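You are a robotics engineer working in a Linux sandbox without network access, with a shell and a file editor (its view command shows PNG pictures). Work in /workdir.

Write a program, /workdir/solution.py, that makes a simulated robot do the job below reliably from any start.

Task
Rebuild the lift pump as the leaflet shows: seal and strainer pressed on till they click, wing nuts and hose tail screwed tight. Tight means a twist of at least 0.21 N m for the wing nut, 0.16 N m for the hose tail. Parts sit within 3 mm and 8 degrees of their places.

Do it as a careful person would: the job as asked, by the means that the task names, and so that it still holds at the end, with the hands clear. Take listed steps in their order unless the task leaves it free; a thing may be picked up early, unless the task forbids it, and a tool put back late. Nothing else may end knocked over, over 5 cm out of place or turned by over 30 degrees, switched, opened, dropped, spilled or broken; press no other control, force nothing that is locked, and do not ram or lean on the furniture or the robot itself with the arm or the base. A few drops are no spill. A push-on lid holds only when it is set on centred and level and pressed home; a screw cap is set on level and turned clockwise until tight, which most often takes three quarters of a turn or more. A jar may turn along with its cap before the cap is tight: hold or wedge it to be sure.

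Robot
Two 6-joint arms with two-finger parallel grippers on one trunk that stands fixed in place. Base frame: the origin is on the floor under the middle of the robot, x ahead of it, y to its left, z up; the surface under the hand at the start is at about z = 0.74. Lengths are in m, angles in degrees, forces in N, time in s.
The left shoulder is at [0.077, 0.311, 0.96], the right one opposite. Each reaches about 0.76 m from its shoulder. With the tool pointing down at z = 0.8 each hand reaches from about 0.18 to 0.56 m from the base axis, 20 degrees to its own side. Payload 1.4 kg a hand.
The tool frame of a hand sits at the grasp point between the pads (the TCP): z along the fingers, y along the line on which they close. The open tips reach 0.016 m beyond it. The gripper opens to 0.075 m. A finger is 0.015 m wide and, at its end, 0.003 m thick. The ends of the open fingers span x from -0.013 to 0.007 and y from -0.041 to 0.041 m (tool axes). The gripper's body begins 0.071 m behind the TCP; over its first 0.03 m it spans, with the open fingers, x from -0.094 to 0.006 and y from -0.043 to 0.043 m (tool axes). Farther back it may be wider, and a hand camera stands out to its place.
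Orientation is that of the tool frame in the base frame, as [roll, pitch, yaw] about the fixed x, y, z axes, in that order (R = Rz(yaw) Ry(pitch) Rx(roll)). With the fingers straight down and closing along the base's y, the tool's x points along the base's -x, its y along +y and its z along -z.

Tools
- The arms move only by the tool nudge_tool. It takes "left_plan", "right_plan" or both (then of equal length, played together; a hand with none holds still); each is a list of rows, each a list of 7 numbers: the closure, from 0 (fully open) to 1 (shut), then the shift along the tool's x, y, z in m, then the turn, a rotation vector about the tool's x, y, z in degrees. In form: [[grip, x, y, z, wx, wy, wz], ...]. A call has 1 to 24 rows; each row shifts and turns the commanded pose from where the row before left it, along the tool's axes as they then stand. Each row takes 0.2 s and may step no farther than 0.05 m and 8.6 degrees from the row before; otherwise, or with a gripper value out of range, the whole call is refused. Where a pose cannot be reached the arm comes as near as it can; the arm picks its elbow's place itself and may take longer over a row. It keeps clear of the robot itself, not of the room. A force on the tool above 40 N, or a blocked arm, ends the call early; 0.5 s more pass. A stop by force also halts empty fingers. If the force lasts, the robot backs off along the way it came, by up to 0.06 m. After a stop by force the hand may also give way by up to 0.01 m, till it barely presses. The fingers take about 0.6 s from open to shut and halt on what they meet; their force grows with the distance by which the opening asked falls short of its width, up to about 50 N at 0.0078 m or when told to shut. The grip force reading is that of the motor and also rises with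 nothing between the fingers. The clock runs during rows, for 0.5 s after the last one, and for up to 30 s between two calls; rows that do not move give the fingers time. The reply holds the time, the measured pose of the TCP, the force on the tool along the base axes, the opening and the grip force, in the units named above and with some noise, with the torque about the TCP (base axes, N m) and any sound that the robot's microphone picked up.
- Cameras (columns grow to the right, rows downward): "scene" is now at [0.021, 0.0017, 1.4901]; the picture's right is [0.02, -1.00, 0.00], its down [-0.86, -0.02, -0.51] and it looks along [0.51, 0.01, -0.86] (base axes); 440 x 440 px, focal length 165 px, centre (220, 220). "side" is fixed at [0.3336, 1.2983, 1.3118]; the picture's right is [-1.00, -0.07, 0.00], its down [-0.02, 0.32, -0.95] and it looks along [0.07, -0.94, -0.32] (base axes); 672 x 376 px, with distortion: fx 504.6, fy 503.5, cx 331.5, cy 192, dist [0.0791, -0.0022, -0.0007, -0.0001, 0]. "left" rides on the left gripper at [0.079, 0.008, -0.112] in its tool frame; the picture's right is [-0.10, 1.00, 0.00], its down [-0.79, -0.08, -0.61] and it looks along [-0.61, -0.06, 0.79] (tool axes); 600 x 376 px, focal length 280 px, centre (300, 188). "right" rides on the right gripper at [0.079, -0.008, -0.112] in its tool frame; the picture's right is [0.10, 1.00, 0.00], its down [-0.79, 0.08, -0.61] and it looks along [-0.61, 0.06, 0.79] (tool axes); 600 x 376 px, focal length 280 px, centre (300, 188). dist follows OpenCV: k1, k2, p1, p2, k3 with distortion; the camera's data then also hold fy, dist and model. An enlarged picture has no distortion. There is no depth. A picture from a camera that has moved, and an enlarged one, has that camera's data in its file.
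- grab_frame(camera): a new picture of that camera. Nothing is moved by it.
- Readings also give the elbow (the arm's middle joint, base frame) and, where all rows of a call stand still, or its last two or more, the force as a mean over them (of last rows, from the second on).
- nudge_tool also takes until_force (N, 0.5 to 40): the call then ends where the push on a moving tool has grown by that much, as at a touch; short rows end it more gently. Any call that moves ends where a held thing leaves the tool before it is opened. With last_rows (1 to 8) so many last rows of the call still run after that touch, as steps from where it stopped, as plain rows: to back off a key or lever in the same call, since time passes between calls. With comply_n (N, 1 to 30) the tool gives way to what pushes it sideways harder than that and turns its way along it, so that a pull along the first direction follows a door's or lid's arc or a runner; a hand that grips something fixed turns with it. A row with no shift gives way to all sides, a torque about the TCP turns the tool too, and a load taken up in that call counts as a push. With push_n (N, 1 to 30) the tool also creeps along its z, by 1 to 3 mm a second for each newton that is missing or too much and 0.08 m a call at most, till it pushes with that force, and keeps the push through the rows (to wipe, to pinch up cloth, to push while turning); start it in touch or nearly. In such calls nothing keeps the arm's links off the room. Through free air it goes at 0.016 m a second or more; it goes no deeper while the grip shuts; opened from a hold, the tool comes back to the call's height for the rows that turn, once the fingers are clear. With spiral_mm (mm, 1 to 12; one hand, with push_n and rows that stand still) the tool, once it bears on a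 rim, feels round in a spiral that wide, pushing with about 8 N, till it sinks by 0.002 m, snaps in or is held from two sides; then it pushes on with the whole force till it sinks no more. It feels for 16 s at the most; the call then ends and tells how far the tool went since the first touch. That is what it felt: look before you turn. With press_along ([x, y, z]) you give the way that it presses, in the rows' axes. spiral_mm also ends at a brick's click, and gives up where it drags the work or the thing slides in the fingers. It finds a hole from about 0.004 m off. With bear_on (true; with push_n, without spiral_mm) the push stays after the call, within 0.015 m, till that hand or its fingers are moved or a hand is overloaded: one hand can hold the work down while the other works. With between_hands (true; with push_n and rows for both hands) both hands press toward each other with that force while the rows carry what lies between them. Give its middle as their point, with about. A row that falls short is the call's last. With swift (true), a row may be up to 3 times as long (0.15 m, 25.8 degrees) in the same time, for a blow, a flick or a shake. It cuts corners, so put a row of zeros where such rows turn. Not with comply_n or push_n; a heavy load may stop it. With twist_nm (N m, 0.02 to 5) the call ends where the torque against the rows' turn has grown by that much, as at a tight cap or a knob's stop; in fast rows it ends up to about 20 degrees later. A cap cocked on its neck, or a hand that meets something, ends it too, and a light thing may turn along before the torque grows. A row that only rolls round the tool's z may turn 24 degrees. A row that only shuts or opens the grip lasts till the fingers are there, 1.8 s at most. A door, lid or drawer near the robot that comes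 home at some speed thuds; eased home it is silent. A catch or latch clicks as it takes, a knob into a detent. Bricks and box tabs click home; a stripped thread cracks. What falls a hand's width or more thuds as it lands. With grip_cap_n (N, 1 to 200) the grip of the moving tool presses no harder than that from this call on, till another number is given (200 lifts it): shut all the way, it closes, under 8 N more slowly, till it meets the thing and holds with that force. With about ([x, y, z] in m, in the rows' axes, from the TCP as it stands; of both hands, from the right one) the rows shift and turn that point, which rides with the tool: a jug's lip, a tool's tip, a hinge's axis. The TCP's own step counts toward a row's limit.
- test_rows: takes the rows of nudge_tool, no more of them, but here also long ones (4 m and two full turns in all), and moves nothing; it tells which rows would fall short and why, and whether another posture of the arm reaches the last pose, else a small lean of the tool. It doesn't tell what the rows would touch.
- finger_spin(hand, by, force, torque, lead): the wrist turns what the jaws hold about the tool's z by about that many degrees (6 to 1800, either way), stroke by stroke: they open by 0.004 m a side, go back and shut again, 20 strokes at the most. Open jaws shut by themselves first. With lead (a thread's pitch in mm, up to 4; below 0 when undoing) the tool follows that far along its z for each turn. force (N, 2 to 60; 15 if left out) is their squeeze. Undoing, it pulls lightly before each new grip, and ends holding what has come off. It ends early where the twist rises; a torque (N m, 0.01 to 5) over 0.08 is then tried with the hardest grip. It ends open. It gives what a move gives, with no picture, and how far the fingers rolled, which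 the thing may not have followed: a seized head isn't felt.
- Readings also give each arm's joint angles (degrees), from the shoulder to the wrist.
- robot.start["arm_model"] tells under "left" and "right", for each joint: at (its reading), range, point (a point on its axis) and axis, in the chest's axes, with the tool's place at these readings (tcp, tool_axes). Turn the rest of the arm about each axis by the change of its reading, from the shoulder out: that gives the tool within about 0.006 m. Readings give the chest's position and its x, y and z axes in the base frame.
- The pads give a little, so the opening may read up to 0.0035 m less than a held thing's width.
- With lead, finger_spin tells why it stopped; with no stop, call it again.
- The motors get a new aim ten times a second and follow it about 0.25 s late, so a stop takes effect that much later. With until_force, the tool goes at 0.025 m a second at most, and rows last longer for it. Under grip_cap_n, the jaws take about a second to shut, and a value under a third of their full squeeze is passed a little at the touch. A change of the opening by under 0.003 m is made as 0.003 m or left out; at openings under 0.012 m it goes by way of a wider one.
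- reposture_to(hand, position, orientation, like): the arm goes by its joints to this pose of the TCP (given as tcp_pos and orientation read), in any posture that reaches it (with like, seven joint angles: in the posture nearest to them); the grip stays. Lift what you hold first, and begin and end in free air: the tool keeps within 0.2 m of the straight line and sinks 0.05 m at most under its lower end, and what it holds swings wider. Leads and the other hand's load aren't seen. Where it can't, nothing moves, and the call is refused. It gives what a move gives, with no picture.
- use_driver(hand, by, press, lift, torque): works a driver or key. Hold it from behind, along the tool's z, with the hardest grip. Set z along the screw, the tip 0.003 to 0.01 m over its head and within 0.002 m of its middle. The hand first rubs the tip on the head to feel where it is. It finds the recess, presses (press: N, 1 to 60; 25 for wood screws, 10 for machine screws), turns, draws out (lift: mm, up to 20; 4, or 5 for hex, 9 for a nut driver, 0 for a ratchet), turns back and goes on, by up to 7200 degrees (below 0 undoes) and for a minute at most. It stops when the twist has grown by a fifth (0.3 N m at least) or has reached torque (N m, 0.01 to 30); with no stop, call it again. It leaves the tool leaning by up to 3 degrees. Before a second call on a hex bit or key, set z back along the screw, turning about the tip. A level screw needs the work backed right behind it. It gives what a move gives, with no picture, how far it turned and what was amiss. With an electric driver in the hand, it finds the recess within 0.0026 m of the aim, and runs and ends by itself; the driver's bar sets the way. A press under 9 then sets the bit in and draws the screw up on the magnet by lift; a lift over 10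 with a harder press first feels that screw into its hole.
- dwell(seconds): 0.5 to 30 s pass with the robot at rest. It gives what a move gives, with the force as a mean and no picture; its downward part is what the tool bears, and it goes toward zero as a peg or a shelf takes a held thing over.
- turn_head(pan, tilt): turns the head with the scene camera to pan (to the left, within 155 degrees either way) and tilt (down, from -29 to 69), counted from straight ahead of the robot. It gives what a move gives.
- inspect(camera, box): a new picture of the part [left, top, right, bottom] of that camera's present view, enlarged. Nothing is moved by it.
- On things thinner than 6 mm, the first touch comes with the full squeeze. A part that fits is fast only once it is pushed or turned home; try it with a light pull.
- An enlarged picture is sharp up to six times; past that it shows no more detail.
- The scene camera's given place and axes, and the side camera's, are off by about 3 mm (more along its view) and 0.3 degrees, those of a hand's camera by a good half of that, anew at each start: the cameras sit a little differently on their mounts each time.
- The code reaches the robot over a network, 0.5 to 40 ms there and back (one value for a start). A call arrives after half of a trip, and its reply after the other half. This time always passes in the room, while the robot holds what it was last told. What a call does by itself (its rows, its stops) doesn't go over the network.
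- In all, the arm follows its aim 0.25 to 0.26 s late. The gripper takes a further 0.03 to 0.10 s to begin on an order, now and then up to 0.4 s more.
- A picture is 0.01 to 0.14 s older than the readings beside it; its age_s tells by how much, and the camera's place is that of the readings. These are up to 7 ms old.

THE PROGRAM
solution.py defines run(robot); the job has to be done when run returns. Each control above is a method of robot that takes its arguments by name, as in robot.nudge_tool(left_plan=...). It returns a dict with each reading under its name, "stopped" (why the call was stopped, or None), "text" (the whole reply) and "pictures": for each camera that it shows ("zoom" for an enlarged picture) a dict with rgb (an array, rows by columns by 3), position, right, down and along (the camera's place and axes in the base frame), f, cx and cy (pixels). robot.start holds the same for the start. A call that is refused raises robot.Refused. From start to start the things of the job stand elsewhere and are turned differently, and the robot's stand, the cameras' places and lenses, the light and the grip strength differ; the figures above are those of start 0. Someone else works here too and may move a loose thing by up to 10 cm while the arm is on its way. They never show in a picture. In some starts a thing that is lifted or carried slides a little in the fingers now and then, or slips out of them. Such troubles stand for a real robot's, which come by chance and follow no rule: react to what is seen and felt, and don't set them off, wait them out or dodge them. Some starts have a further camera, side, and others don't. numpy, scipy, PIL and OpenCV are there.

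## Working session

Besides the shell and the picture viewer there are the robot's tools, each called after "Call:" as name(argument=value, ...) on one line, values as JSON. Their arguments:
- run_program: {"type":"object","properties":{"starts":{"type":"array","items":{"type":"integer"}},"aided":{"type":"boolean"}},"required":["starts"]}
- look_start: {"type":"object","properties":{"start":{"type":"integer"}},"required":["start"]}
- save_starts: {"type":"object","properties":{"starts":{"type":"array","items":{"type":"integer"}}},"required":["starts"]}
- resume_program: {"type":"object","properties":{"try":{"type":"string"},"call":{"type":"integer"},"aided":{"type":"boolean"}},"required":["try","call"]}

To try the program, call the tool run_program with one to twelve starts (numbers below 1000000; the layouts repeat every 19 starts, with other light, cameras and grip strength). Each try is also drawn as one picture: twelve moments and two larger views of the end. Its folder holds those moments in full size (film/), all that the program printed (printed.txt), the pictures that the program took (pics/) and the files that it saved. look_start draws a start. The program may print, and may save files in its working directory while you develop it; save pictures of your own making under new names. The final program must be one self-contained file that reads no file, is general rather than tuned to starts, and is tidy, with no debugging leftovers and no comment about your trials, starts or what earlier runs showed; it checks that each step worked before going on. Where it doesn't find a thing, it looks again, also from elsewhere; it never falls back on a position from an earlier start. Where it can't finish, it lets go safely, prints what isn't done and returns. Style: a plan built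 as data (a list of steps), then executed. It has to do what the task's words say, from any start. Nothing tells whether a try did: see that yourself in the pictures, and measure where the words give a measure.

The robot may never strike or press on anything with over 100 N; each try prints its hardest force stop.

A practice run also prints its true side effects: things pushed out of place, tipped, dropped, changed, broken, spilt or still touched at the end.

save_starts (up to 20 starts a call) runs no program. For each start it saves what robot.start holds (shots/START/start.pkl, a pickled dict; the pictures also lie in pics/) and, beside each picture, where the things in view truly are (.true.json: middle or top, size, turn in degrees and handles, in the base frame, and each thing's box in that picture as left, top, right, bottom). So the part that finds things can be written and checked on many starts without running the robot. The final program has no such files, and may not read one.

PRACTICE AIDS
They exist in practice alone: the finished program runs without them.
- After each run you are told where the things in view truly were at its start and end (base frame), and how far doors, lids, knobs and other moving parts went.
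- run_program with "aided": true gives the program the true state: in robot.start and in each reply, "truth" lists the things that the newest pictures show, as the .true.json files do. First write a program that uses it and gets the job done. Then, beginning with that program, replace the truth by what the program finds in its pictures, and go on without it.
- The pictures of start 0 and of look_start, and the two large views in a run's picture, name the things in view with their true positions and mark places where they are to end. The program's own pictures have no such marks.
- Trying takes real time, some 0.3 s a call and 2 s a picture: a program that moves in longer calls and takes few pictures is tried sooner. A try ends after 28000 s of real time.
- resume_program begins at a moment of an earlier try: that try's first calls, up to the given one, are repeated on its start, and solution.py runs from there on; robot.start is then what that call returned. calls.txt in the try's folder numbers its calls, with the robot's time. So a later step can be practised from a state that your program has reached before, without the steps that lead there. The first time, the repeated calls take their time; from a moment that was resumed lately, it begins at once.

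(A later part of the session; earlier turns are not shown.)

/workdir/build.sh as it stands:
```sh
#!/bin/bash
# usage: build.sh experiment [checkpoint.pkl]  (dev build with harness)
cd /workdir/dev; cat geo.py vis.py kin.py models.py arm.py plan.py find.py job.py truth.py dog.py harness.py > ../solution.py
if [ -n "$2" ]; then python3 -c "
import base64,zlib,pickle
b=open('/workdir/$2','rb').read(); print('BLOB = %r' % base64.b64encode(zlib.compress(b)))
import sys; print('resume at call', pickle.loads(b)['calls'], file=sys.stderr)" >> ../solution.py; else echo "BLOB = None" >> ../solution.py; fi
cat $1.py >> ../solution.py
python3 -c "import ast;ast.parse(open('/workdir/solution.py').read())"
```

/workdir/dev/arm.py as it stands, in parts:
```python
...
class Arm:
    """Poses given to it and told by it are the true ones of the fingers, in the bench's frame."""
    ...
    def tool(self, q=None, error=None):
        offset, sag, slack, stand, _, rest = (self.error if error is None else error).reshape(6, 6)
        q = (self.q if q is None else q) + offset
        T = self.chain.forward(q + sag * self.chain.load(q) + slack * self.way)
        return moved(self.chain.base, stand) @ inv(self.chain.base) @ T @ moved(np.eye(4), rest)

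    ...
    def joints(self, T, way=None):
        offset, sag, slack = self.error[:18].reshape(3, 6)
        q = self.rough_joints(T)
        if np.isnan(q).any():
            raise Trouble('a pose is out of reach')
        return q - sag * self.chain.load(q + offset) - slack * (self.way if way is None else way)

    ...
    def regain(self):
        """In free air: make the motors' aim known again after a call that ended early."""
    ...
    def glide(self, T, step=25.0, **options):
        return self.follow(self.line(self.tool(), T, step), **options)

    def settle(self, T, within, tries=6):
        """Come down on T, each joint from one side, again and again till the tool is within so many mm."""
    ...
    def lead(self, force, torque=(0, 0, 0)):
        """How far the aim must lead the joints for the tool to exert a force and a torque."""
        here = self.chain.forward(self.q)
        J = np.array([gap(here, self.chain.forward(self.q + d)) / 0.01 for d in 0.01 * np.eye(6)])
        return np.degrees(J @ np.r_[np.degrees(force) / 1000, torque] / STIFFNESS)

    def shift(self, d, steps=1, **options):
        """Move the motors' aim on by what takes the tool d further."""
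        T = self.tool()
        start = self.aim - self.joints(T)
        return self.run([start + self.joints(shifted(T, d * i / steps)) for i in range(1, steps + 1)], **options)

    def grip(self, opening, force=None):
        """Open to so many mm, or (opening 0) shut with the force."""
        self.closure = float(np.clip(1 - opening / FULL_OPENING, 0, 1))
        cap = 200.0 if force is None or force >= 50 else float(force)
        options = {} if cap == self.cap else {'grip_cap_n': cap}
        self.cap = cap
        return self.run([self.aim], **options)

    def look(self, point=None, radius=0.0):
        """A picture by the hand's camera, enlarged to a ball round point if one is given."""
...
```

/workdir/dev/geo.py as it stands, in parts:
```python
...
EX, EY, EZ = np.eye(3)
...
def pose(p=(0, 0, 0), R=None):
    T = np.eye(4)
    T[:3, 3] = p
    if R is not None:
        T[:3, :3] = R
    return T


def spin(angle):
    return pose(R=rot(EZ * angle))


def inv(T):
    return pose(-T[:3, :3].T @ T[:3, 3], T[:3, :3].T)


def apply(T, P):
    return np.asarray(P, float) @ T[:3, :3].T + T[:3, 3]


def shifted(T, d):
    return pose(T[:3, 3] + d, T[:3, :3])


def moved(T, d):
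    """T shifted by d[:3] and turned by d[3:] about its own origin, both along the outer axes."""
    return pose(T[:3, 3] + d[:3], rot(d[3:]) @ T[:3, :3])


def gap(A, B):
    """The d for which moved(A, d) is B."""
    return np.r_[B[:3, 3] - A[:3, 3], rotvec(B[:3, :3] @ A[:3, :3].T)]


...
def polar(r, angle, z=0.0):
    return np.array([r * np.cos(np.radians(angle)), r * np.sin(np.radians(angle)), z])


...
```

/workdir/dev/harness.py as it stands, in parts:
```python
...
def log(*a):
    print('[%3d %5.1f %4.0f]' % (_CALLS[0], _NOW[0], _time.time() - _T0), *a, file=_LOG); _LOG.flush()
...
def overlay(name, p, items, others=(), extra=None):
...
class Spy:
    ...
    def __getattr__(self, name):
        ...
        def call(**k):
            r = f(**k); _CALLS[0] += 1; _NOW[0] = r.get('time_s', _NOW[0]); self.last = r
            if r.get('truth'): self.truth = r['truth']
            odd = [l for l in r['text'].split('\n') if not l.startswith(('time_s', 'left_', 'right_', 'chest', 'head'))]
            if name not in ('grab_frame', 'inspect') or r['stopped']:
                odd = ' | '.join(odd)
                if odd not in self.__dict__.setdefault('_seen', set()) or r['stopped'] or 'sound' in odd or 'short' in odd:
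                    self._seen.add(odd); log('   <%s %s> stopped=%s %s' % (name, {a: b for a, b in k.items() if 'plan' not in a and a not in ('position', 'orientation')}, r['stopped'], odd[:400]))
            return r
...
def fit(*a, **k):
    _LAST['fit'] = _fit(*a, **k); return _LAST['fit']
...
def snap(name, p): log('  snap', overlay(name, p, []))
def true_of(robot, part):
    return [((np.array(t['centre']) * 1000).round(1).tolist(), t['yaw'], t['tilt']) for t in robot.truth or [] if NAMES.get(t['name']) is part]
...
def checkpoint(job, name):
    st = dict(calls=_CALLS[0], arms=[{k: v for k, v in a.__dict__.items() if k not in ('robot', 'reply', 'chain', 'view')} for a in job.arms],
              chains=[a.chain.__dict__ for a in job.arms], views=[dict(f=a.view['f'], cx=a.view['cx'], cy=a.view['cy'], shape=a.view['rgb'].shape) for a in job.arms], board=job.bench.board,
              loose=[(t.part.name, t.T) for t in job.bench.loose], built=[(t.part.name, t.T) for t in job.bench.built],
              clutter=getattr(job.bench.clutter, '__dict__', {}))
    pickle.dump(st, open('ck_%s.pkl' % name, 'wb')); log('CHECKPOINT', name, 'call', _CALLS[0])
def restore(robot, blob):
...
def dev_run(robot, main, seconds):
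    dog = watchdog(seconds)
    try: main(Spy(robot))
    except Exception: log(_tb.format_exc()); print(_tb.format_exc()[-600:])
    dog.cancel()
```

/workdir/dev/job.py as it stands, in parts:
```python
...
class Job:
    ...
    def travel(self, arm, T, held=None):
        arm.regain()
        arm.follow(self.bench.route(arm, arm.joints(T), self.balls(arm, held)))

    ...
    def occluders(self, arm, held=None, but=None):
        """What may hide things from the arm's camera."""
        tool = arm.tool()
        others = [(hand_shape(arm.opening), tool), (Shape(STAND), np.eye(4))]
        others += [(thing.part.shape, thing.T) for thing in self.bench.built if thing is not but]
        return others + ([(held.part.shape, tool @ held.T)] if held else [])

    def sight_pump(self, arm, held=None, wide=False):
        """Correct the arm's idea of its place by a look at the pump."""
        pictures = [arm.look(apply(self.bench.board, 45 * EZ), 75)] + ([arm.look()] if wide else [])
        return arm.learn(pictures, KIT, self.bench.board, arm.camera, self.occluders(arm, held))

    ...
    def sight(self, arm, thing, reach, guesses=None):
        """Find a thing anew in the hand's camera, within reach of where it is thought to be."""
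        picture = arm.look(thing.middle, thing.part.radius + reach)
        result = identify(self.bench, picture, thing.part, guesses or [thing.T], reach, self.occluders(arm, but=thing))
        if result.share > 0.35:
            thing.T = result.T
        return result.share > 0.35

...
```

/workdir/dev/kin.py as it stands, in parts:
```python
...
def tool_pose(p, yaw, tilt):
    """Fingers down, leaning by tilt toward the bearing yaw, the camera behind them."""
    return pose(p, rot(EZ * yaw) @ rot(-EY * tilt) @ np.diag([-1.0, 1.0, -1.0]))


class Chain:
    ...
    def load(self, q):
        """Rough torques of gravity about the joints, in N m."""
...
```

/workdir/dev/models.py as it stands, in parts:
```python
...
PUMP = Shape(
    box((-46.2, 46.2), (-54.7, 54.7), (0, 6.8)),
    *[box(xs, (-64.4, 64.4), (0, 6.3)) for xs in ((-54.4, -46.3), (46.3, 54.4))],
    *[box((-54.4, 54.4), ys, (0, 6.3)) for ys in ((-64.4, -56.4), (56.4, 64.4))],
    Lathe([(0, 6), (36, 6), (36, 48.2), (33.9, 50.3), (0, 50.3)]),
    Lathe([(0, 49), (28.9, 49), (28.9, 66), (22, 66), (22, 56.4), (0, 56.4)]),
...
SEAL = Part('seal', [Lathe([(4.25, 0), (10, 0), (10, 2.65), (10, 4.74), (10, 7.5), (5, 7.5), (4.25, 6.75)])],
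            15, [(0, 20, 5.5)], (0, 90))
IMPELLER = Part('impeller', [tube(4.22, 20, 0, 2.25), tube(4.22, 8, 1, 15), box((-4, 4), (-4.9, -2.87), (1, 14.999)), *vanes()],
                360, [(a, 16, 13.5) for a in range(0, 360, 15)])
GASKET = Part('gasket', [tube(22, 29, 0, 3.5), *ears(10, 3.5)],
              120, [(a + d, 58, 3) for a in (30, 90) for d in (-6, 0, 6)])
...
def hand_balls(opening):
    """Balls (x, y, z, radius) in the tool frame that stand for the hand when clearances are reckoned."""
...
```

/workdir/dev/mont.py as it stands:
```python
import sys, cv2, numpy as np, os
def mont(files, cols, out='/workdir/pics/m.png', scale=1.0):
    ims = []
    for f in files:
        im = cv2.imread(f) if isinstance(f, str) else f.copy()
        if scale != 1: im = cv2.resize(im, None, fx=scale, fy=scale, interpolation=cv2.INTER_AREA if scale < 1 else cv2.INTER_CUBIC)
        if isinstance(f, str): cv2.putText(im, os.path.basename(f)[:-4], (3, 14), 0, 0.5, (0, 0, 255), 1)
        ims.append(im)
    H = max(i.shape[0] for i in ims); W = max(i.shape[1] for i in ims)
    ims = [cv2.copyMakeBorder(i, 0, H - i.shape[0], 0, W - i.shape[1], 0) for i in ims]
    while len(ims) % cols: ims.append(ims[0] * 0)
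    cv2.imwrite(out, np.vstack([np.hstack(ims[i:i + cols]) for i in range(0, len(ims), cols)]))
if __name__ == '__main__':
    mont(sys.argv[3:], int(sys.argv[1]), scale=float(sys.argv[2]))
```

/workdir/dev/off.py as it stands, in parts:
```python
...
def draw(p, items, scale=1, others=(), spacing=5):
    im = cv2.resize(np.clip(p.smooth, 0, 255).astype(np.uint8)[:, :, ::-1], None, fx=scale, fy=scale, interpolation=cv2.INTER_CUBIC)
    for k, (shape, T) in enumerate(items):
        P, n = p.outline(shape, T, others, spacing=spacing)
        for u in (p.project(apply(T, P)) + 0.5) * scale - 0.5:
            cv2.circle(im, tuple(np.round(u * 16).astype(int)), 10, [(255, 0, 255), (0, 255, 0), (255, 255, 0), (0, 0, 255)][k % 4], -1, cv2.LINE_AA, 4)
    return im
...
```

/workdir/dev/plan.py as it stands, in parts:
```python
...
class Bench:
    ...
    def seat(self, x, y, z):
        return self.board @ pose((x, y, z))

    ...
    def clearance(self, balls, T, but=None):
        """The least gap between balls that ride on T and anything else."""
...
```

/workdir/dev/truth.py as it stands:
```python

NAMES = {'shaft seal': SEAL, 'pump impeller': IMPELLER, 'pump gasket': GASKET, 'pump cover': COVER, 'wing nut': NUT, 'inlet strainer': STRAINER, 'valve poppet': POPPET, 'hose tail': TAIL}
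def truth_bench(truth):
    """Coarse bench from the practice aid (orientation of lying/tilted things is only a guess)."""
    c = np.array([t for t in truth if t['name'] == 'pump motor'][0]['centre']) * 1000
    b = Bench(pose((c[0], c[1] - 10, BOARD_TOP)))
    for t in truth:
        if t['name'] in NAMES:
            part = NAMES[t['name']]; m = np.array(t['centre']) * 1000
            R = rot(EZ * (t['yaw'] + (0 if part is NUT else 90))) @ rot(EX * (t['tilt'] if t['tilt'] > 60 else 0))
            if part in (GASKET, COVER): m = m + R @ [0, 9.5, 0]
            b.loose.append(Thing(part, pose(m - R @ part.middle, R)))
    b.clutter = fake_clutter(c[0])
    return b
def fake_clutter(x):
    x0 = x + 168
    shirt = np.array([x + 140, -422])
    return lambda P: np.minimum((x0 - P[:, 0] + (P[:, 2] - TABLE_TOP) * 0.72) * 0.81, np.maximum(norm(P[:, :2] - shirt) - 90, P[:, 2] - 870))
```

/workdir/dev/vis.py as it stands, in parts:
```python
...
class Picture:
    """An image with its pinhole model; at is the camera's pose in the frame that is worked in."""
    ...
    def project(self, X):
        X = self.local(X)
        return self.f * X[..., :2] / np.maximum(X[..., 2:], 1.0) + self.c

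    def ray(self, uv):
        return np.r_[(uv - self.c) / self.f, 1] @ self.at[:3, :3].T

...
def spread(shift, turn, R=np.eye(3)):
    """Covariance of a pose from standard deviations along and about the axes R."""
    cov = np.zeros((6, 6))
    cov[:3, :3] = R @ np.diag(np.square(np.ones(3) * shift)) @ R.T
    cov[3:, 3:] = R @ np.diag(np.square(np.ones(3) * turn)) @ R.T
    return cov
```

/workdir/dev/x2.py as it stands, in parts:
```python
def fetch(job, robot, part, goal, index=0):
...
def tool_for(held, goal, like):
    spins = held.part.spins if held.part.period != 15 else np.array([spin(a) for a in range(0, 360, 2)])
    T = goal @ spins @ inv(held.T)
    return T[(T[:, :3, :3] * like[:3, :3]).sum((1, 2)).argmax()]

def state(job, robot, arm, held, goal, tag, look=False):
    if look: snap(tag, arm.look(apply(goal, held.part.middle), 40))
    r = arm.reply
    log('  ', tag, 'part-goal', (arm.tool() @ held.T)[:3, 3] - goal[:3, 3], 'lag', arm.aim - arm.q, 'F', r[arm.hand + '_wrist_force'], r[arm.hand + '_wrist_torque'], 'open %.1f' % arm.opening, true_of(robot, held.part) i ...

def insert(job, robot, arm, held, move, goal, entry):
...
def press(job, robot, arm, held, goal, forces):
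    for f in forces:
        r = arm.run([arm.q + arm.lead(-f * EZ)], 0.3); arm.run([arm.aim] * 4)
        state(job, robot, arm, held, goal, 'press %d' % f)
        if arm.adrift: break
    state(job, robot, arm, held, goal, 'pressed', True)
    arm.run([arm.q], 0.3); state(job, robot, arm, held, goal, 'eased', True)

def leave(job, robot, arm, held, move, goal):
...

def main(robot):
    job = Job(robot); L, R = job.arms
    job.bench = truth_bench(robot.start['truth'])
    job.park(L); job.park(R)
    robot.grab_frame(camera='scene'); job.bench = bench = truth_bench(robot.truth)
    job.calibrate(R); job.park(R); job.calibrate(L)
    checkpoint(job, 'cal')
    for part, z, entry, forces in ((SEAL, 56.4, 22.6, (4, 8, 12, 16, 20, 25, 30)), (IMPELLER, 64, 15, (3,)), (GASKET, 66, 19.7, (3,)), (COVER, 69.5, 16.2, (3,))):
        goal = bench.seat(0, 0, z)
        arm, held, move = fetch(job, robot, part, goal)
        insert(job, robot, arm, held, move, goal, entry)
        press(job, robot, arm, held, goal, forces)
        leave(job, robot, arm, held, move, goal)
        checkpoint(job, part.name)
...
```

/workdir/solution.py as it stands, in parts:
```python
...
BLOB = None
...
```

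View /workdir/pics/m.png

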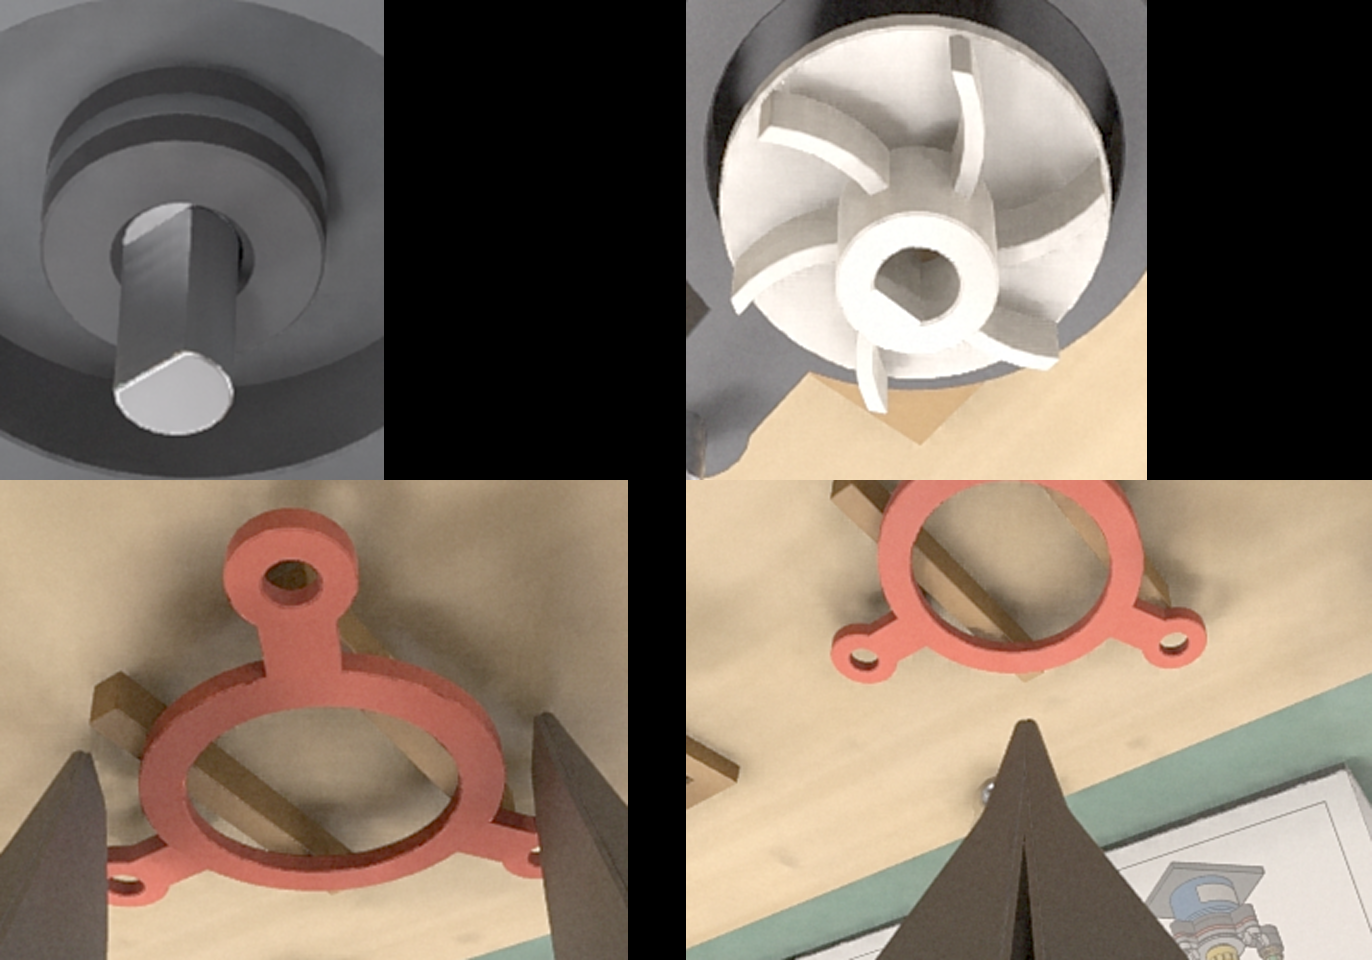

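```bash
cd /workdir; python3 - <<'E'
s=open('dev/harness.py').read()
s=s.replace("('time_s', 'left_', 'right_', 'chest', 'head')","('time_s', 'left_', 'right_', 'chest', 'head', 'left joints', 'right joints')")
s=s.replace("if odd not in self.__dict__.setdefault('_seen', set()) or r['stopped'] or 'sound' in odd or 'short' in odd:","if odd or r['stopped']:").replace("self._seen.add(odd); ","")
open('dev/harness.py','w').write(s)
s=open('dev/x2.py').read()
i=s.index('def main')
open('dev/xlib.py','w').write(s[:i])
s=open('build.sh').read().replace("cat $1.py","cat xlib.py $1.py"); open('build.sh','w').write(s)
E
cat > dev/x3.py <<'E'
def tip_press(job, robot, arm, point, yaw, tilt, opening, forces, part):
    T = tool_pose(point, yaw, tilt) @ pose((-5.5, 0, -16))
    log('clear', job.bench.clearance(hand_balls(opening), shifted(T, 2 * EZ)))
    arm.grip(opening); job.travel(arm, shifted(T, 30 * EZ)); job.sight_pump(arm); log('open', arm.opening)
    arm.glide(shifted(T, 10 * EZ)); arm.settle(shifted(T, 2 * EZ), 0.6); arm.shift(-4 * EZ, 2)
    for f in forces:
        r = arm.run([arm.q + arm.lead(-f * EZ)], 0.3)
        p = arm.look(point, 25)
        log('  tip press', f, gap(T, arm.tool())[:3], r[arm.hand + '_wrist_force'], true_of(robot, part), sorted(k for k in r if not k.startswith(('left', 'right'))) if f == forces[0] else '')
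        if 'click' in r['text']: log({k: v for k, v in r.items() if 'click' in str(v) and k != 'text'})
    snap('tip', p)
    arm.run([arm.q], 0.3); arm.glide(shifted(T, 45 * EZ))

def main(robot):
    job = restore(robot, BLOB); L, R = job.arms; bench = job.bench
    tip_press(job, robot, R, apply(bench.board, (0, 0, 65.3)), 45, 20, 10.5, (4, 8, 12, 16, 20, 25, 30), SEAL)
    checkpoint(job, 'seal')
    goal = bench.seat(0, 0, 64)
    arm, held, move = fetch(job, robot, IMPELLER, goal)
    insert(job, robot, arm, held, move, goal, 15)
    for a in (3, -3, 6, -6, 10, -10, 0):
        if (arm.tool() @ held.T)[2, 3] - goal[2, 3] < 3: break
        T = tool_for(held, goal @ spin(a), move.end); T[2, 3] = arm.tool()[2, 3]
        arm.run([arm.joints(T) + arm.lead(-4 * EZ)], 0.3); state(job, robot, arm, held, goal, 'turn %d' % a, True)
    press(job, robot, arm, held, goal, (4, 10))
    leave(job, robot, arm, held, move, goal)
    checkpoint(job, 'impeller')
    GASKET.squeeze = 8
    _g = Arm.grip
    def g(self, o, f=None):
        r = _g(self, o, f); log('  grip', o, f, self.opening, r[self.hand + '_gripper_force']); 
        if o == 0: snap('grip', self.look(apply(self.tool(), (0, 0, 10)), 55))
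        return r
    Arm.grip = g
    goal = bench.seat(0, 0, 66)
    arm, held, move = fetch(job, robot, GASKET, goal)
    if arm.opening > 30:
        insert(job, robot, arm, held, move, goal, 19.7)
        leave(job, robot, arm, held, move, goal)
    checkpoint(job, 'gasket')
def run(robot): dev_run(robot, main, 900)
E
./build.sh x3 runs/010_start6/ck_seal.pkl
```

```text
resume at call 74
```

Call:
resume_program(try="010_start6", call=74, aided=true)

```text
start 6: the program ran to its end; ended at 160 s after 102 calls; force stops 0; side effects: none; picture: runs/011_start6/film.png
truly, at the start (base frame, m): pump impeller middle [0.32, 0.2, 0.769], turned -90.0 degrees; pump gasket middle [0.43, 0.184, 0.764], turned -90.0 degrees; pump cover middle [0.354, -0.285, 0.762], turned -161.0 degrees; valve poppet middle [0.412, 0.297, 0.773], turned -99.0 degrees; shaft seal middle [0.32, 0.135, 0.765], turned -90.0 degrees; wing nut middle [0.507, 0.136, 0.761], turned 90.0 degrees; wing nut middle [0.533, -0.108, 0.749], turned -89.0 degrees; wing nut middle [0.233, -0.224, 0.747], turned -63.0 degrees; inlet strainer middle [0.239, -0.072, 0.751], turned -6.0 degrees; hose tail middle [0.488, 0.271, 0.772], turned -66.0 degrees; pump motor middle [0.395, 0.03, 0.797], turned -90.0 degrees; lift pump kit board middle [0.395, 0.02, 0.753], turned -90.0 degrees; lift pump leaflet middle [0.666, 0.012, 0.873], turned -91.0 degrees; orange t-shirt middle [0.534, -0.422, 0.777], its own corners (two of the hem, then the upper outer ends) [[0.462, -0.421, 0.741], [0.533, -0.408, 0.742], [0.586, -0.511, 0.741], [0.485, -0.348, 0.742]], the middle of its top edge [0.623, -0.433, 0.745], 18% lying open
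truly, at the end (base frame, m): pump impeller middle [0.395, 0.02, 0.829], turned -95.0 degrees; pump gasket middle [0.435, 0.183, 0.764], turned -91.0 degrees; pump cover middle [0.354, -0.286, 0.761], turned -160.0 degrees; valve poppet middle [0.412, 0.297, 0.773], turned -99.0 degrees; shaft seal middle [0.395, 0.02, 0.814], turned -109.0 degrees; wing nut middle [0.507, 0.138, 0.761], turned 91.0 degrees; wing nut middle [0.533, -0.108, 0.749], turned -89.0 degrees; wing nut middle [0.233, -0.224, 0.747], turned -63.0 degrees; inlet strainer middle [0.239, -0.072, 0.751], turned -6.0 degrees; hose tail middle [0.488, 0.271, 0.772], turned -66.0 degrees; pump motor middle [0.395, 0.03, 0.797], turned -90.0 degrees; lift pump kit board middle [0.395, 0.02, 0.753], turned -90.0 degrees; lift pump leaflet middle [0.666, 0.012, 0.873], turned -91.0 degrees; orange t-shirt middle [0.534, -0.422, 0.777], its own corners (two of the hem, then the upper outer ends) [[0.462, -0.421, 0.741], [0.533, -0.408, 0.742], [0.586, -0.511, 0.741], [0.485, -0.348, 0.742]], the middle of its top edge [0.623, -0.433, 0.745], 18% lying open
```

```bash
cd /workdir/runs/011_start6; cut -c1-300 log.txt; python3 ../../dev/mont.py 3 0.7 $(ls o*tip.png o*left.png o*grip.png o*heldgasket.png o*sightgasket.png | head -9)
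```

```text
[ 74   0.0   90] clear 0.9250364698736699
[ 77  74.9   92]  learn right True [-0.19  0.02  0.1   0.03  0.    0.01] mount [-1.76  2.31  0.94] o001_learn
[ 77  74.9   92] open 10.8
[ 84  82.2  101]   tip press 4 [-0.9   0.33 -0.15] [1.6, 2.4, 4.3] [([395.0, 20.0, 815.0], -109.0, 0)] ['chest axes', 'chest position', 'head pan, tilt', 'pictures', 'stopped', 'text', 'time_s', 'truth']
[ 86  83.2  103]   tip press 8 [-1.45 -0.28 -1.53] [2.0, 1.2, 9.7] [([395.0, 20.0, 815.0], -109.0, 0)] 
[ 87  84.2  105]    <nudge_tool {}> stopped=None heard: snap
[ 88  84.2  105]   tip press 12 [-0.75 -1.84 -3.17] [-2.5, -1.7, 12.0] [([395.0, 20.0, 814.0], -109.0, 0)] 
[ 90  85.1  108]   tip press 16 [-1.5  -1.7  -4.13] [-0.3, 0.1, 18.5] [([395.0, 20.0, 814.0], -109.0, 0)] 
[ 92  86.1  110]   tip press 20 [-3.54 -2.65 -6.45] [-0.2, -0.2, 23.0] [([395.0, 20.0, 814.0], -109.0, 0)] 
[ 94  87.0  113]   tip press 25 [ -5.55  -4.28 -11.37] [-0.6, 0.5, 28.4] [([395.0, 20.0, 814.0], -109.0, 0)] 
[ 96  88.0  115]   tip press 30 [ -5.81  -5.24 -13.25] [1.4, -0.1, 34.6] [([395.0, 20.0, 814.0], -109.0, 0)] 
[ 96  88.0  115]   snap o002_tip
[ 98  91.7  122] CHECKPOINT seal call 98
[100  95.9  125] PLAN impeller left p [318.5 201.5 787.3] yaw -45 tilt 10 -> p [393.5  21.5 843.8] yaw -45 tilt 10 16 3.5
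[102  98.0  127]  sight impeller True share 0.47 [-0.08  0.08  0.06  0.05  0.02  1.79] mid [319.93 200.08 769.06] tilt 0 o003_sightimpeller
[102  98.0  127]   truth [([320.0, 200.0, 769.0], -90.0, 0)]
[105 100.7  130]  sight impeller True share 0.42 [-0.33  0.58  0.39 -0.88  0.36 -0.06] mid [319.65 200.77 769.45] tilt 1 o004_sightimpeller
[108 102.6  134]  held impeller True share 0.36 [ 0.45 -0.15  0.39  0.28  0.05 -0.38] at [ 2.79 -0.15 26.18] open 14.5 o005_heldimpeller
[108 102.6  134]   truth [([321.0, 200.0, 813.0], -90.0, 0)] est [320.88 199.74 812.77]
[110 104.8  137]  learn left True [-0.27  0.48 -0.51  0.07 -0.04  0.06] mount [ 0.63  0.88 -2.24] o006_learn
[111 104.8  138]  held impeller True share 0.43 [ 0.05 -0.02 -0.01  0.09  0.   -0.14] at [ 2.85 -0.17 26.17] open 14.5 o007_heldimpeller
[113 105.8  140]  learn left True [-0.34 -0.56 -0.02 -0.02 -0.01 -0.03] mount [ 0.62  0.88 -2.23] o008_learn
[115 109.0  144]   settle [ 0.02  0.03 -0.56  0.15  0.15  0.  ] [-0.01  0.27 -0.37 -0.26  0.02  0.02]
[116 109.0  145]  learn left True [-0.12 -0.28 -0.13  0.    0.   -0.04] mount [ 0.63  0.88 -2.25] o009_learn
[117 109.0  145]   snap o010_above
[117 109.0  145]    above part-goal [-0.26 -0.47 17.24] lag [ 0.16  0.62 -0.13  0.06  0.22  0.26] F [2.7, -4.4, 0.6] [0.01, -0.01, 0.05] open 14.5 [([395.0, 20.0, 843.0], -92.0, 0)]
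[118 110.6  147]    entered part-goal [-0.04  0.16 11.73] lag [ 0.09  0.7  -0.17  0.01  0.23  0.2 ] F [0.4, -0.6, 1.9] [-0.05, 0.02, -0.01] open 14.5 
[120 112.3  151]   snap o011_down
[120 112.3  151]    down part-goal [-0.03 -0.1   8.5 ] lag [ 0.1   1.73  0.82 -1.69  0.19  0.21] F [-0.6, -0.3, 6.5] [0.04, -0.04, -0.01] open 14.5 [([395.0, 20.0, 834.0], -92.0, 1)]
[122 113.3  154]   snap o012_turn3
[122 113.3  154]    turn 3 part-goal [-0.31 -0.09  8.41] lag [ 0.09  1.46  0.65  0.13  0.24 -0.44] F [0.8, -0.6, 3.7] [-0.04, 0.04, -0.04] open 14.5 [([395.0, 20.0, 834.0], -89.0, 0)]
[124 114.4  157]   snap o013_turn-3
[124 114.4  157]    turn -3 part-goal [-0.05 -0.04  8.34] lag [0.06 1.42 0.69 0.12 0.17 0.31] F [3.1, -3.7, 6.0] [-0.01, 0.02, 0.04] open 14.5 [([395.0, 20.0, 834.0], -94.0, 0)]
[126 115.8  160]   snap o014_turn6
[126 115.8  160]    turn 6 part-goal [-0.7  -0.56  7.78] lag [ 0.04  1.58  0.3   0.48  0.16 -0.38] F [1.2, -1.0, 3.7] [-0.01, 0.03, -0.08] open 14.5 [([395.0, 20.0, 834.0], -86.0, 0)]
[128 117.5  164]   snap o015_turn-6
[128 117.5  164]    turn -6 part-goal [0.1  0.12 7.5 ] lag [-0.06  1.41  0.67  0.18 -0.06  0.52] F [2.3, -2.1, 3.2] [0.01, 0.0, 0.07] open 14.5 [([395.0, 20.0, 833.0], -97.0, 0)]
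[130 119.4  169]   snap o016_turn10
[130 119.4  169]    turn 10 part-goal [-0.48 -0.54  7.53] lag [ 0.02  1.57  0.46  0.34  0.29 -0.68] F [1.3, -1.7, 5.2] [0.01, -0.01, -0.04] open 14.5 [([395.0, 20.0, 833.0], -82.0, 1)]
[132 121.8  175]   snap o017_turn-10
[132 121.8  175]    turn -10 part-goal [0.42 0.1  6.77] lag [-0.12  1.47  0.48  0.43 -0.29  0.4 ] F [1.1, -1.1, 5.3] [-0.06, -0.05, 0.0] open 14.5 [([395.0, 20.0, 833.0], -101.0, 0)]
[134 123.4  178]   snap o018_turn0
[134 123.4  178]    turn 0 part-goal [-0.36 -0.21  6.74] lag [-0.09  1.47  0.61  0.2  -0.09 -0.61] F [0.6, -0.5, 3.5] [-0.02, 0.03, -0.05] open 14.5 [([395.0, 20.0, 833.0], -92.0, 0)]
[136 125.5  183]    press 4 part-goal [-0.42  0.44  6.45] lag [-0.15  1.51  0.52  0.2   0.1  -0.19] F [-1.1, 0.5, 4.2] [0.02, -0.03, -0.01] open 14.5 
[138 127.7  188]    press 10 part-goal [-1.31  0.46  4.32] lag [-0.02  3.34  1.61  0.4   0.44 -0.14] F [1.4, -0.9, 10.6] [0.01, -0.02, 0.01] open 14.5 
[139 127.7  189]   snap o019_pressed
[139 127.7  189]    pressed part-goal [-1.19  0.03  4.43] lag [ 0.    3.24  1.81  0.28  0.44 -0.09] F [1.4, -0.9, 10.6] [0.01, -0.02, 0.01] open 14.5 [([395.0, 20.0, 831.0], -92.0, 0)]
[141 128.9  192]   snap o020_eased
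[141 128.9  192]    eased part-goal [-0.61  0.1   5.34] lag [-0.07  0.33 -0.17  0.2  -0.02 -0.04] F [1.7, -1.1, 0.2] [-0.06, 0.02, -0.01] open 14.5 [([395.0, 20.0, 831.0], -92.0, 0)]
[144 130.8  194]  learn left True [-0.12 -0.27  0.5  -0.05 -0.04 -0.02] mount [ 0.63  0.87 -2.25] o021_learn
[145 130.8  195]   left at [-0.41  0.17 70.37] 0.4875248673917276 o022_left [([395.0, 20.0, 831.0], -92.0, 1)]
[145 130.8  195] CHECKPOINT impeller call 145
[146 132.2  196]   grip 72 None 71.7 0.1
[146 132.2  196] PLAN gasket left p [425.7 196.  773. ] yaw -30 tilt 20 -> p [390.7  22.5 830.8] yaw -30 tilt 20 58 6.3
[148 134.5  198]  sight gasket True share 0.72 [ 0.47  1.38  0.16  0.07 -0.09 -0.06] mid [430.46 194.88 764.16] tilt 0 o023_sightgasket
[148 134.5  198]   truth [([430.0, 184.0, 764.0], -90.0, 0)]
[151 137.0  200]  sight gasket True share 0.63 [ 0.15  0.64 -0.16 -0.05 -0.07  0.15] mid [430.61 195.52 764.  ] tilt 0 o024_sightgasket
[152 139.1  203]   grip 0 8 54.1 8.3
[153 139.1  204]   snap o025_grip
[154 140.8  207]    <nudge_tool {}> stopped=stopped in row 2 (left hand): the held thing left the tool; the commanded pose is now the measured one stopped in row 2 (left hand): the held thing left the tool; the commanded pose is now the measured one
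[155 140.8  208]  held gasket False share 0.06 [0. 0. 0. 0. 0. 0.] at [-0.97  0.   11.82] open 37.8 o026_heldgasket
[155 140.8  208]   truth [([435.0, 183.0, 764.0], -91.0, 0)] est [430.33 194.73 810.32]
[158 143.6  211]  learn left True [-0.81 -0.76 -0.26 -0.01  0.07 -0.05] mount [ 0.64  0.86 -2.27] o027_learn
[159 143.6  211]  held gasket False share 0.10 [0. 0. 0. 0. 0. 0.] at [-0.97  0.   11.82] open 0.0 o028_heldgasket
[161 144.6  212]  learn left True [ 0.4   0.34  0.03  0.01 -0.02  0.03] mount [ 0.64  0.87 -2.27] o029_learn
[167 153.9  226]   settle [ 1.56 -1.63 -2.24 -0.03 -0.5   0.02] [ 0.13  0.6   0.6   0.6  -0.24  0.01]
[168 153.9  227]  learn left True [-0.04 -0.15  0.2  -0.01 -0.01 -0.01] mount [ 0.64  0.87 -2.27] o030_learn
[169 153.9  228]   snap o031_above
[169 153.9  228]    above part-goal [-1.8   1.37 23.94] lag [ 0.24  1.18  1.03 -1.68 -0.16  0.21] F [-0.1, -0.7, 6.7] [0.05, 0.05, 0.03] open 0.0 [([435.0, 183.0, 764.0], -91.0, 0)]
[170 155.5  230]    entered part-goal [-1.8   1.47 23.82] lag [ 0.24  2.03  1.03 -2.08 -0.11  0.21] F [-1.0, -0.2, 9.1] [0.06, 0.07, 0.03] open 0.0 
[172 157.2  234]   snap o032_down
[172 157.2  234]    down part-goal [-1.87  1.37 22.52] lag [ 0.24  3.96  2.36 -4.86 -0.16  0.19] F [-2.8, 1.3, 17.3] [0.06, 0.14, 0.02] open 0.0 [([435.0, 183.0, 764.0], -91.0, 0)]
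[173 158.4  236]   grip 64 None 63.4 0.1
[175 159.7  239]  learn left True [-0.27 -0.09 -0.05 -0.03  0.    0.  ] mount [ 0.64  0.87 -2.28] o033_learn
[176 159.7  239]   left at [-1.88  1.33 86.85] 0.09042231625934789 o034_left [([435.0, 183.0, 764.0], -91.0, 0)]
[176 159.7  239] CHECKPOINT gasket call 176
```

View /workdir/pics/m.png

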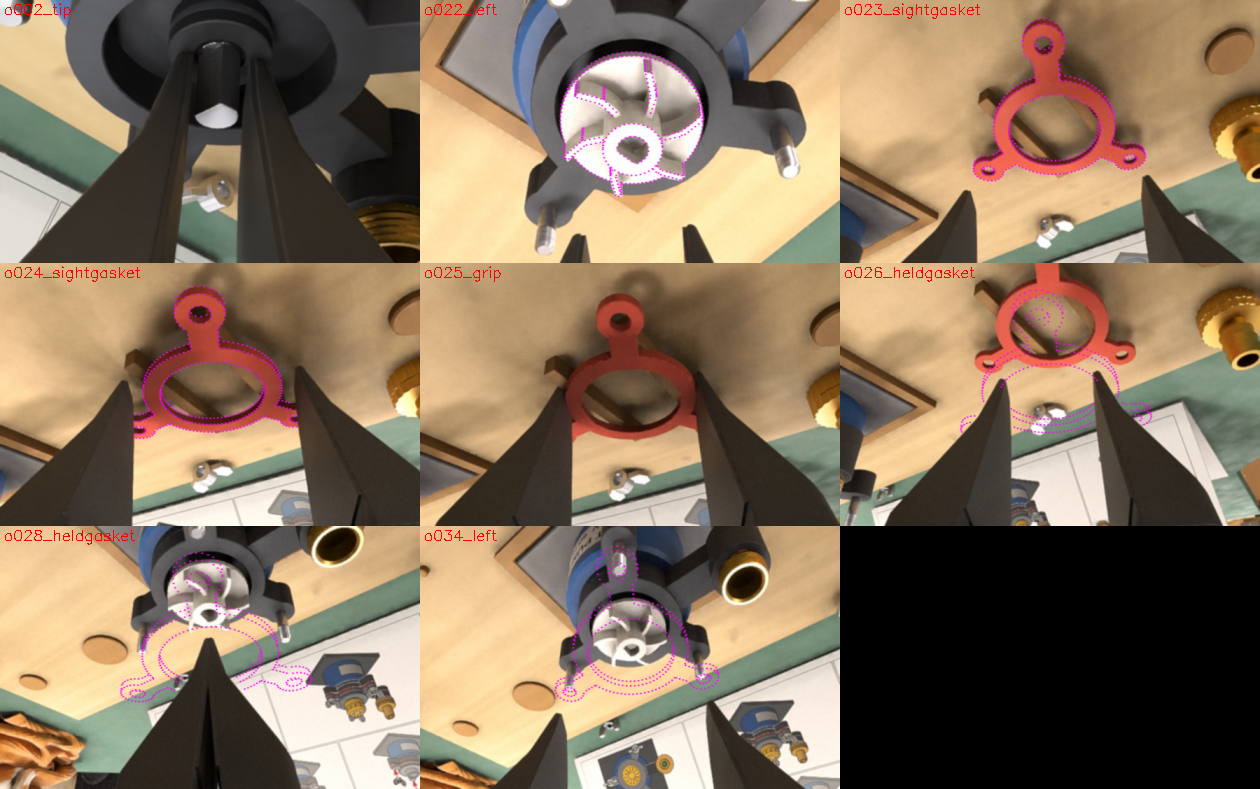

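```bash
cd /workdir; cat > t25.py <<'E'
from dev.off import *
ck=pickle.load(open('runs/011_start6/ck_gasket.pkl','rb')); a=ck['arms'][0]
mount=moved(np.eye(4),a['error'][24:30])@a['lens']
ims=[]
for n,op in (('o024_sightgasket',71.7),('o025_grip',54.1)):
    d=pickle.load(open(f'runs/011_start6/{n}.pkl','rb')); p=Picture(d['shot'],d['at']); tool=d['at']@inv(mount)
    print(tool[:3,3], [ (inv(tool)@T)[:3,3] for T in d['T']])
    im=draw(p,[],2)
    for P in hand_balls(op):
        if P[2]>-20:
            u=(p.project(apply(tool,P[:3]))+0.5)*2; cv2.circle(im,tuple(u.astype(int)),2,(0,255,0),-1)
    ims.append(im[:600,200:1000])
mont(ims,2)
E
python3 t25.py
```

```text
[426.05 197.74 773.11] [array([-1.06,  0.34, 11.94])]
[425.23 197.81 771.8 ] []
```

View /workdir/pics/m.png

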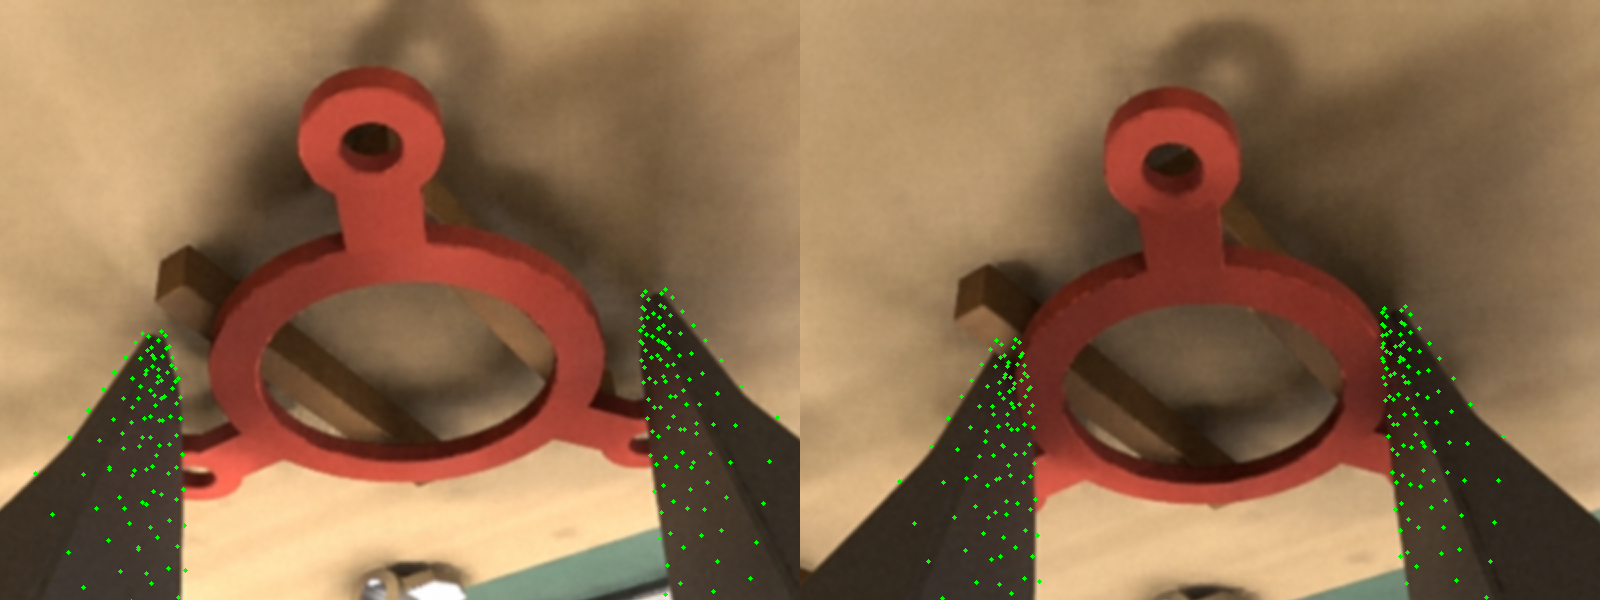

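```bash
cd /workdir; head -3 runs/011_start6/calls.txt; tail -1 runs/011_start6/calls.txt; cat > t26.py <<'E'
from dev.off import *
d=pickle.load(open('runs/011_start6/o024_sightgasket.pkl','rb')); p=Picture(d['shot'],d['at'])
def hit(u,v,z):
    r=p.ray(np.array([(u+200)/2-0.5,v/2-0.5])); e=p.at[:3,3]; return e+r*(z-e[2])/r[2]-[430,195,754]
for uv in ((157,300),(185,280),(400,440),(450,440),(430,487),(425,200),(550,380),(445,190),(612,370)): print(uv,hit(*uv,762))
print(hit(160,260,754),hit(188,245,754))
E
python3 t26.py
cat > dev/x4.py <<'E'
def tip_press(job, robot, arm, point, yaw, tilt, opening, forces, part):
    T = tool_pose(point, yaw, tilt) @ pose((-5.5, 0, -16))
    arm.grip(opening); job.travel(arm, shifted(T, 30 * EZ)); job.sight_pump(arm); log('open', arm.opening)
    arm.glide(shifted(T, 10 * EZ)); arm.settle(shifted(T, 2 * EZ), 0.6); arm.shift(-4 * EZ, 2)
    for f in forces:
        r = arm.run([arm.q + arm.lead(-f * EZ)], 0.3)
        p = arm.look(point, 25)
        log('  tip press', f, gap(T, arm.tool())[:3], r[arm.hand + '_wrist_force'], true_of(robot, part))
    snap('tip', p)
    arm.run([arm.q], 0.3); arm.glide(shifted(T, 45 * EZ))

def try_grip(job, robot, arm, thing, at, yaw, opening, force, depth):
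    T = tool_pose(apply(thing.T, at), yaw, 15) @ pose((0, 0, depth - 16))
    arm.grip(opening); job.travel(arm, shifted(T, 30 * EZ)); job.sight(arm, thing, 8)
    T = tool_pose(apply(thing.T, at), yaw, 15) @ pose((0, 0, depth - 16))
    arm.glide(shifted(T, 10 * EZ)); log('settle', arm.settle(T, 0.8, 3)); job.sight(arm, thing, 4)
    r = arm.grip(0, force); log('GRIP', at, yaw, force, arm.opening, r['left_gripper_force'])
    for dz in (4, 4, 8, 10):
        r = arm.shift(dz * EZ, 2); p = arm.look(thing.middle, 60); log('  lift', gap(T, arm.tool())[:3], arm.opening, r['left_wrist_force'], true_of(robot, GASKET))
        if arm.adrift: break
    snap('lifted', p); arm.regain(); arm.glide(T); arm.grip(opening); arm.glide(shifted(T, 30 * EZ))

def main(robot):
    job = restore(robot, BLOB); L, R = job.arms; bench = job.bench
    tip_press(job, robot, L, apply(bench.board, (0, 0, 85.4)), -45, 15, 9.5, (4, 8, 12, 16, 20, 25, 30, 30), IMPELLER)
    thing = bench.built[-1]; job.sight_pump(L); p = L.look(thing.middle, 35)
    r = fit([p], IMPELLER.shape, bench.seat(0, 0, 65), bench.seat(0, 0, 65), spread((0.3, 0.3, 3), (1, 1, 3)), job.occluders(L, but=thing) + [(PUMP, job.bench.board)])
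    thing.T = r.T; log('  left at', (inv(job.bench.board) @ r.T)[:3, 3], r.share, overlay('left', p, [(IMPELLER.shape, r.T)]))
    checkpoint(job, 'impeller')
    g = [t for t in bench.loose if t.part is GASKET][0]
    try_grip(job, robot, L, g, (0, 0, 3), 0, 72, 8, 7)
    try_grip(job, robot, L, g, polar(44, 150, 3), -30, 30, 15, 7)
    try_grip(job, robot, L, g, polar(25.5, 90, 3), 0, 20, 15, 7)
    try_grip(job, robot, L, g, (0, 0, 3), 0, 72, 50, 7)
def run(robot): dev_run(robot, main, 900)
E
./build.sh x4 runs/011_start6/ck_impeller.pkl
```

```text
1 1.8 s nudge_tool
2 3.3 s nudge_tool
3 3.3 s grab_frame
176 159.9 s inspect
(157, 300) [-31.72 -18.4    8.  ]
(185, 280) [-32.25 -12.49   8.  ]
(400, 440) [ 17.31 -12.68   8.  ]
(450, 440) [22.53 -6.03  8.  ]
(430, 487) [ 33.46 -17.51   8.  ]
(425, 200) [-24.75  21.13   8.  ]
(550, 380) [17.79 15.59  8.  ]
(445, 190) [-24.62  23.98   8.  ]
(612, 370) [21.37 24.42  8.  ]
[-31.48 -19.22   0.  ] [-31.22 -13.93   0.  ]resume at call 145
```

Call:
resume_program(try="011_start6", call=145, aided=true)

```text
start 6: the program ran to its end; ended at 231 s after 108 calls; force stops 0; side effects: none; picture: runs/012_start6/film.png
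truly, at the start (base frame, m): pump impeller middle [0.32, 0.2, 0.769], turned -90.0 degrees; pump gasket middle [0.43, 0.184, 0.764], turned -90.0 degrees; pump cover middle [0.354, -0.285, 0.762], turned -161.0 degrees; valve poppet middle [0.412, 0.297, 0.773], turned -99.0 degrees; shaft seal middle [0.32, 0.135, 0.765], turned -90.0 degrees; wing nut middle [0.507, 0.136, 0.761], turned 90.0 degrees; wing nut middle [0.533, -0.108, 0.749], turned -89.0 degrees; wing nut middle [0.233, -0.224, 0.747], turned -63.0 degrees; inlet strainer middle [0.239, -0.072, 0.751], turned -6.0 degrees; hose tail middle [0.488, 0.271, 0.772], turned -66.0 degrees; pump motor middle [0.395, 0.03, 0.797], turned -90.0 degrees; lift pump kit board middle [0.395, 0.02, 0.753], turned -90.0 degrees; lift pump leaflet middle [0.666, 0.012, 0.873], turned -91.0 degrees; orange t-shirt middle [0.534, -0.422, 0.777], its own corners (two of the hem, then the upper outer ends) [[0.462, -0.421, 0.741], [0.533, -0.408, 0.742], [0.586, -0.511, 0.741], [0.485, -0.348, 0.742]], the middle of its top edge [0.623, -0.433, 0.745], 18% lying open
truly, at the end (base frame, m): pump impeller middle [0.377, 0.025, 0.826], turned -88.0 degrees; pump gasket middle [0.393, 0.186, 0.764], turned -99.0 degrees; pump cover middle [0.354, -0.286, 0.761], turned -159.0 degrees; valve poppet middle [0.39, 0.495, 0.747], turned -99.0 degrees; shaft seal middle [0.377, 0.025, 0.814], turned -105.0 degrees; wing nut middle [0.481, 0.15, 0.761], turned 94.0 degrees; wing nut middle [0.533, -0.108, 0.749], turned -89.0 degrees; wing nut middle [0.233, -0.224, 0.747], turned -63.0 degrees; inlet strainer middle [0.239, -0.072, 0.751], turned -6.0 degrees; hose tail middle [0.453, 0.283, 0.772], turned -62.0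 degrees; pump motor middle [0.376, 0.035, 0.797], turned -86.0 degrees; lift pump kit board middle [0.377, 0.026, 0.753], turned -86.0 degrees; lift pump leaflet middle [0.666, 0.012, 0.873], turned -91.0 degrees; orange t-shirt middle [0.534, -0.422, 0.777], its own corners (two of the hem, then the upper outer ends) [[0.462, -0.421, 0.741], [0.533, -0.408, 0.742], [0.586, -0.511, 0.741], [0.485, -0.348, 0.742]], the middle of its top edge [0.623, -0.433, 0.745], 18% lying open
```

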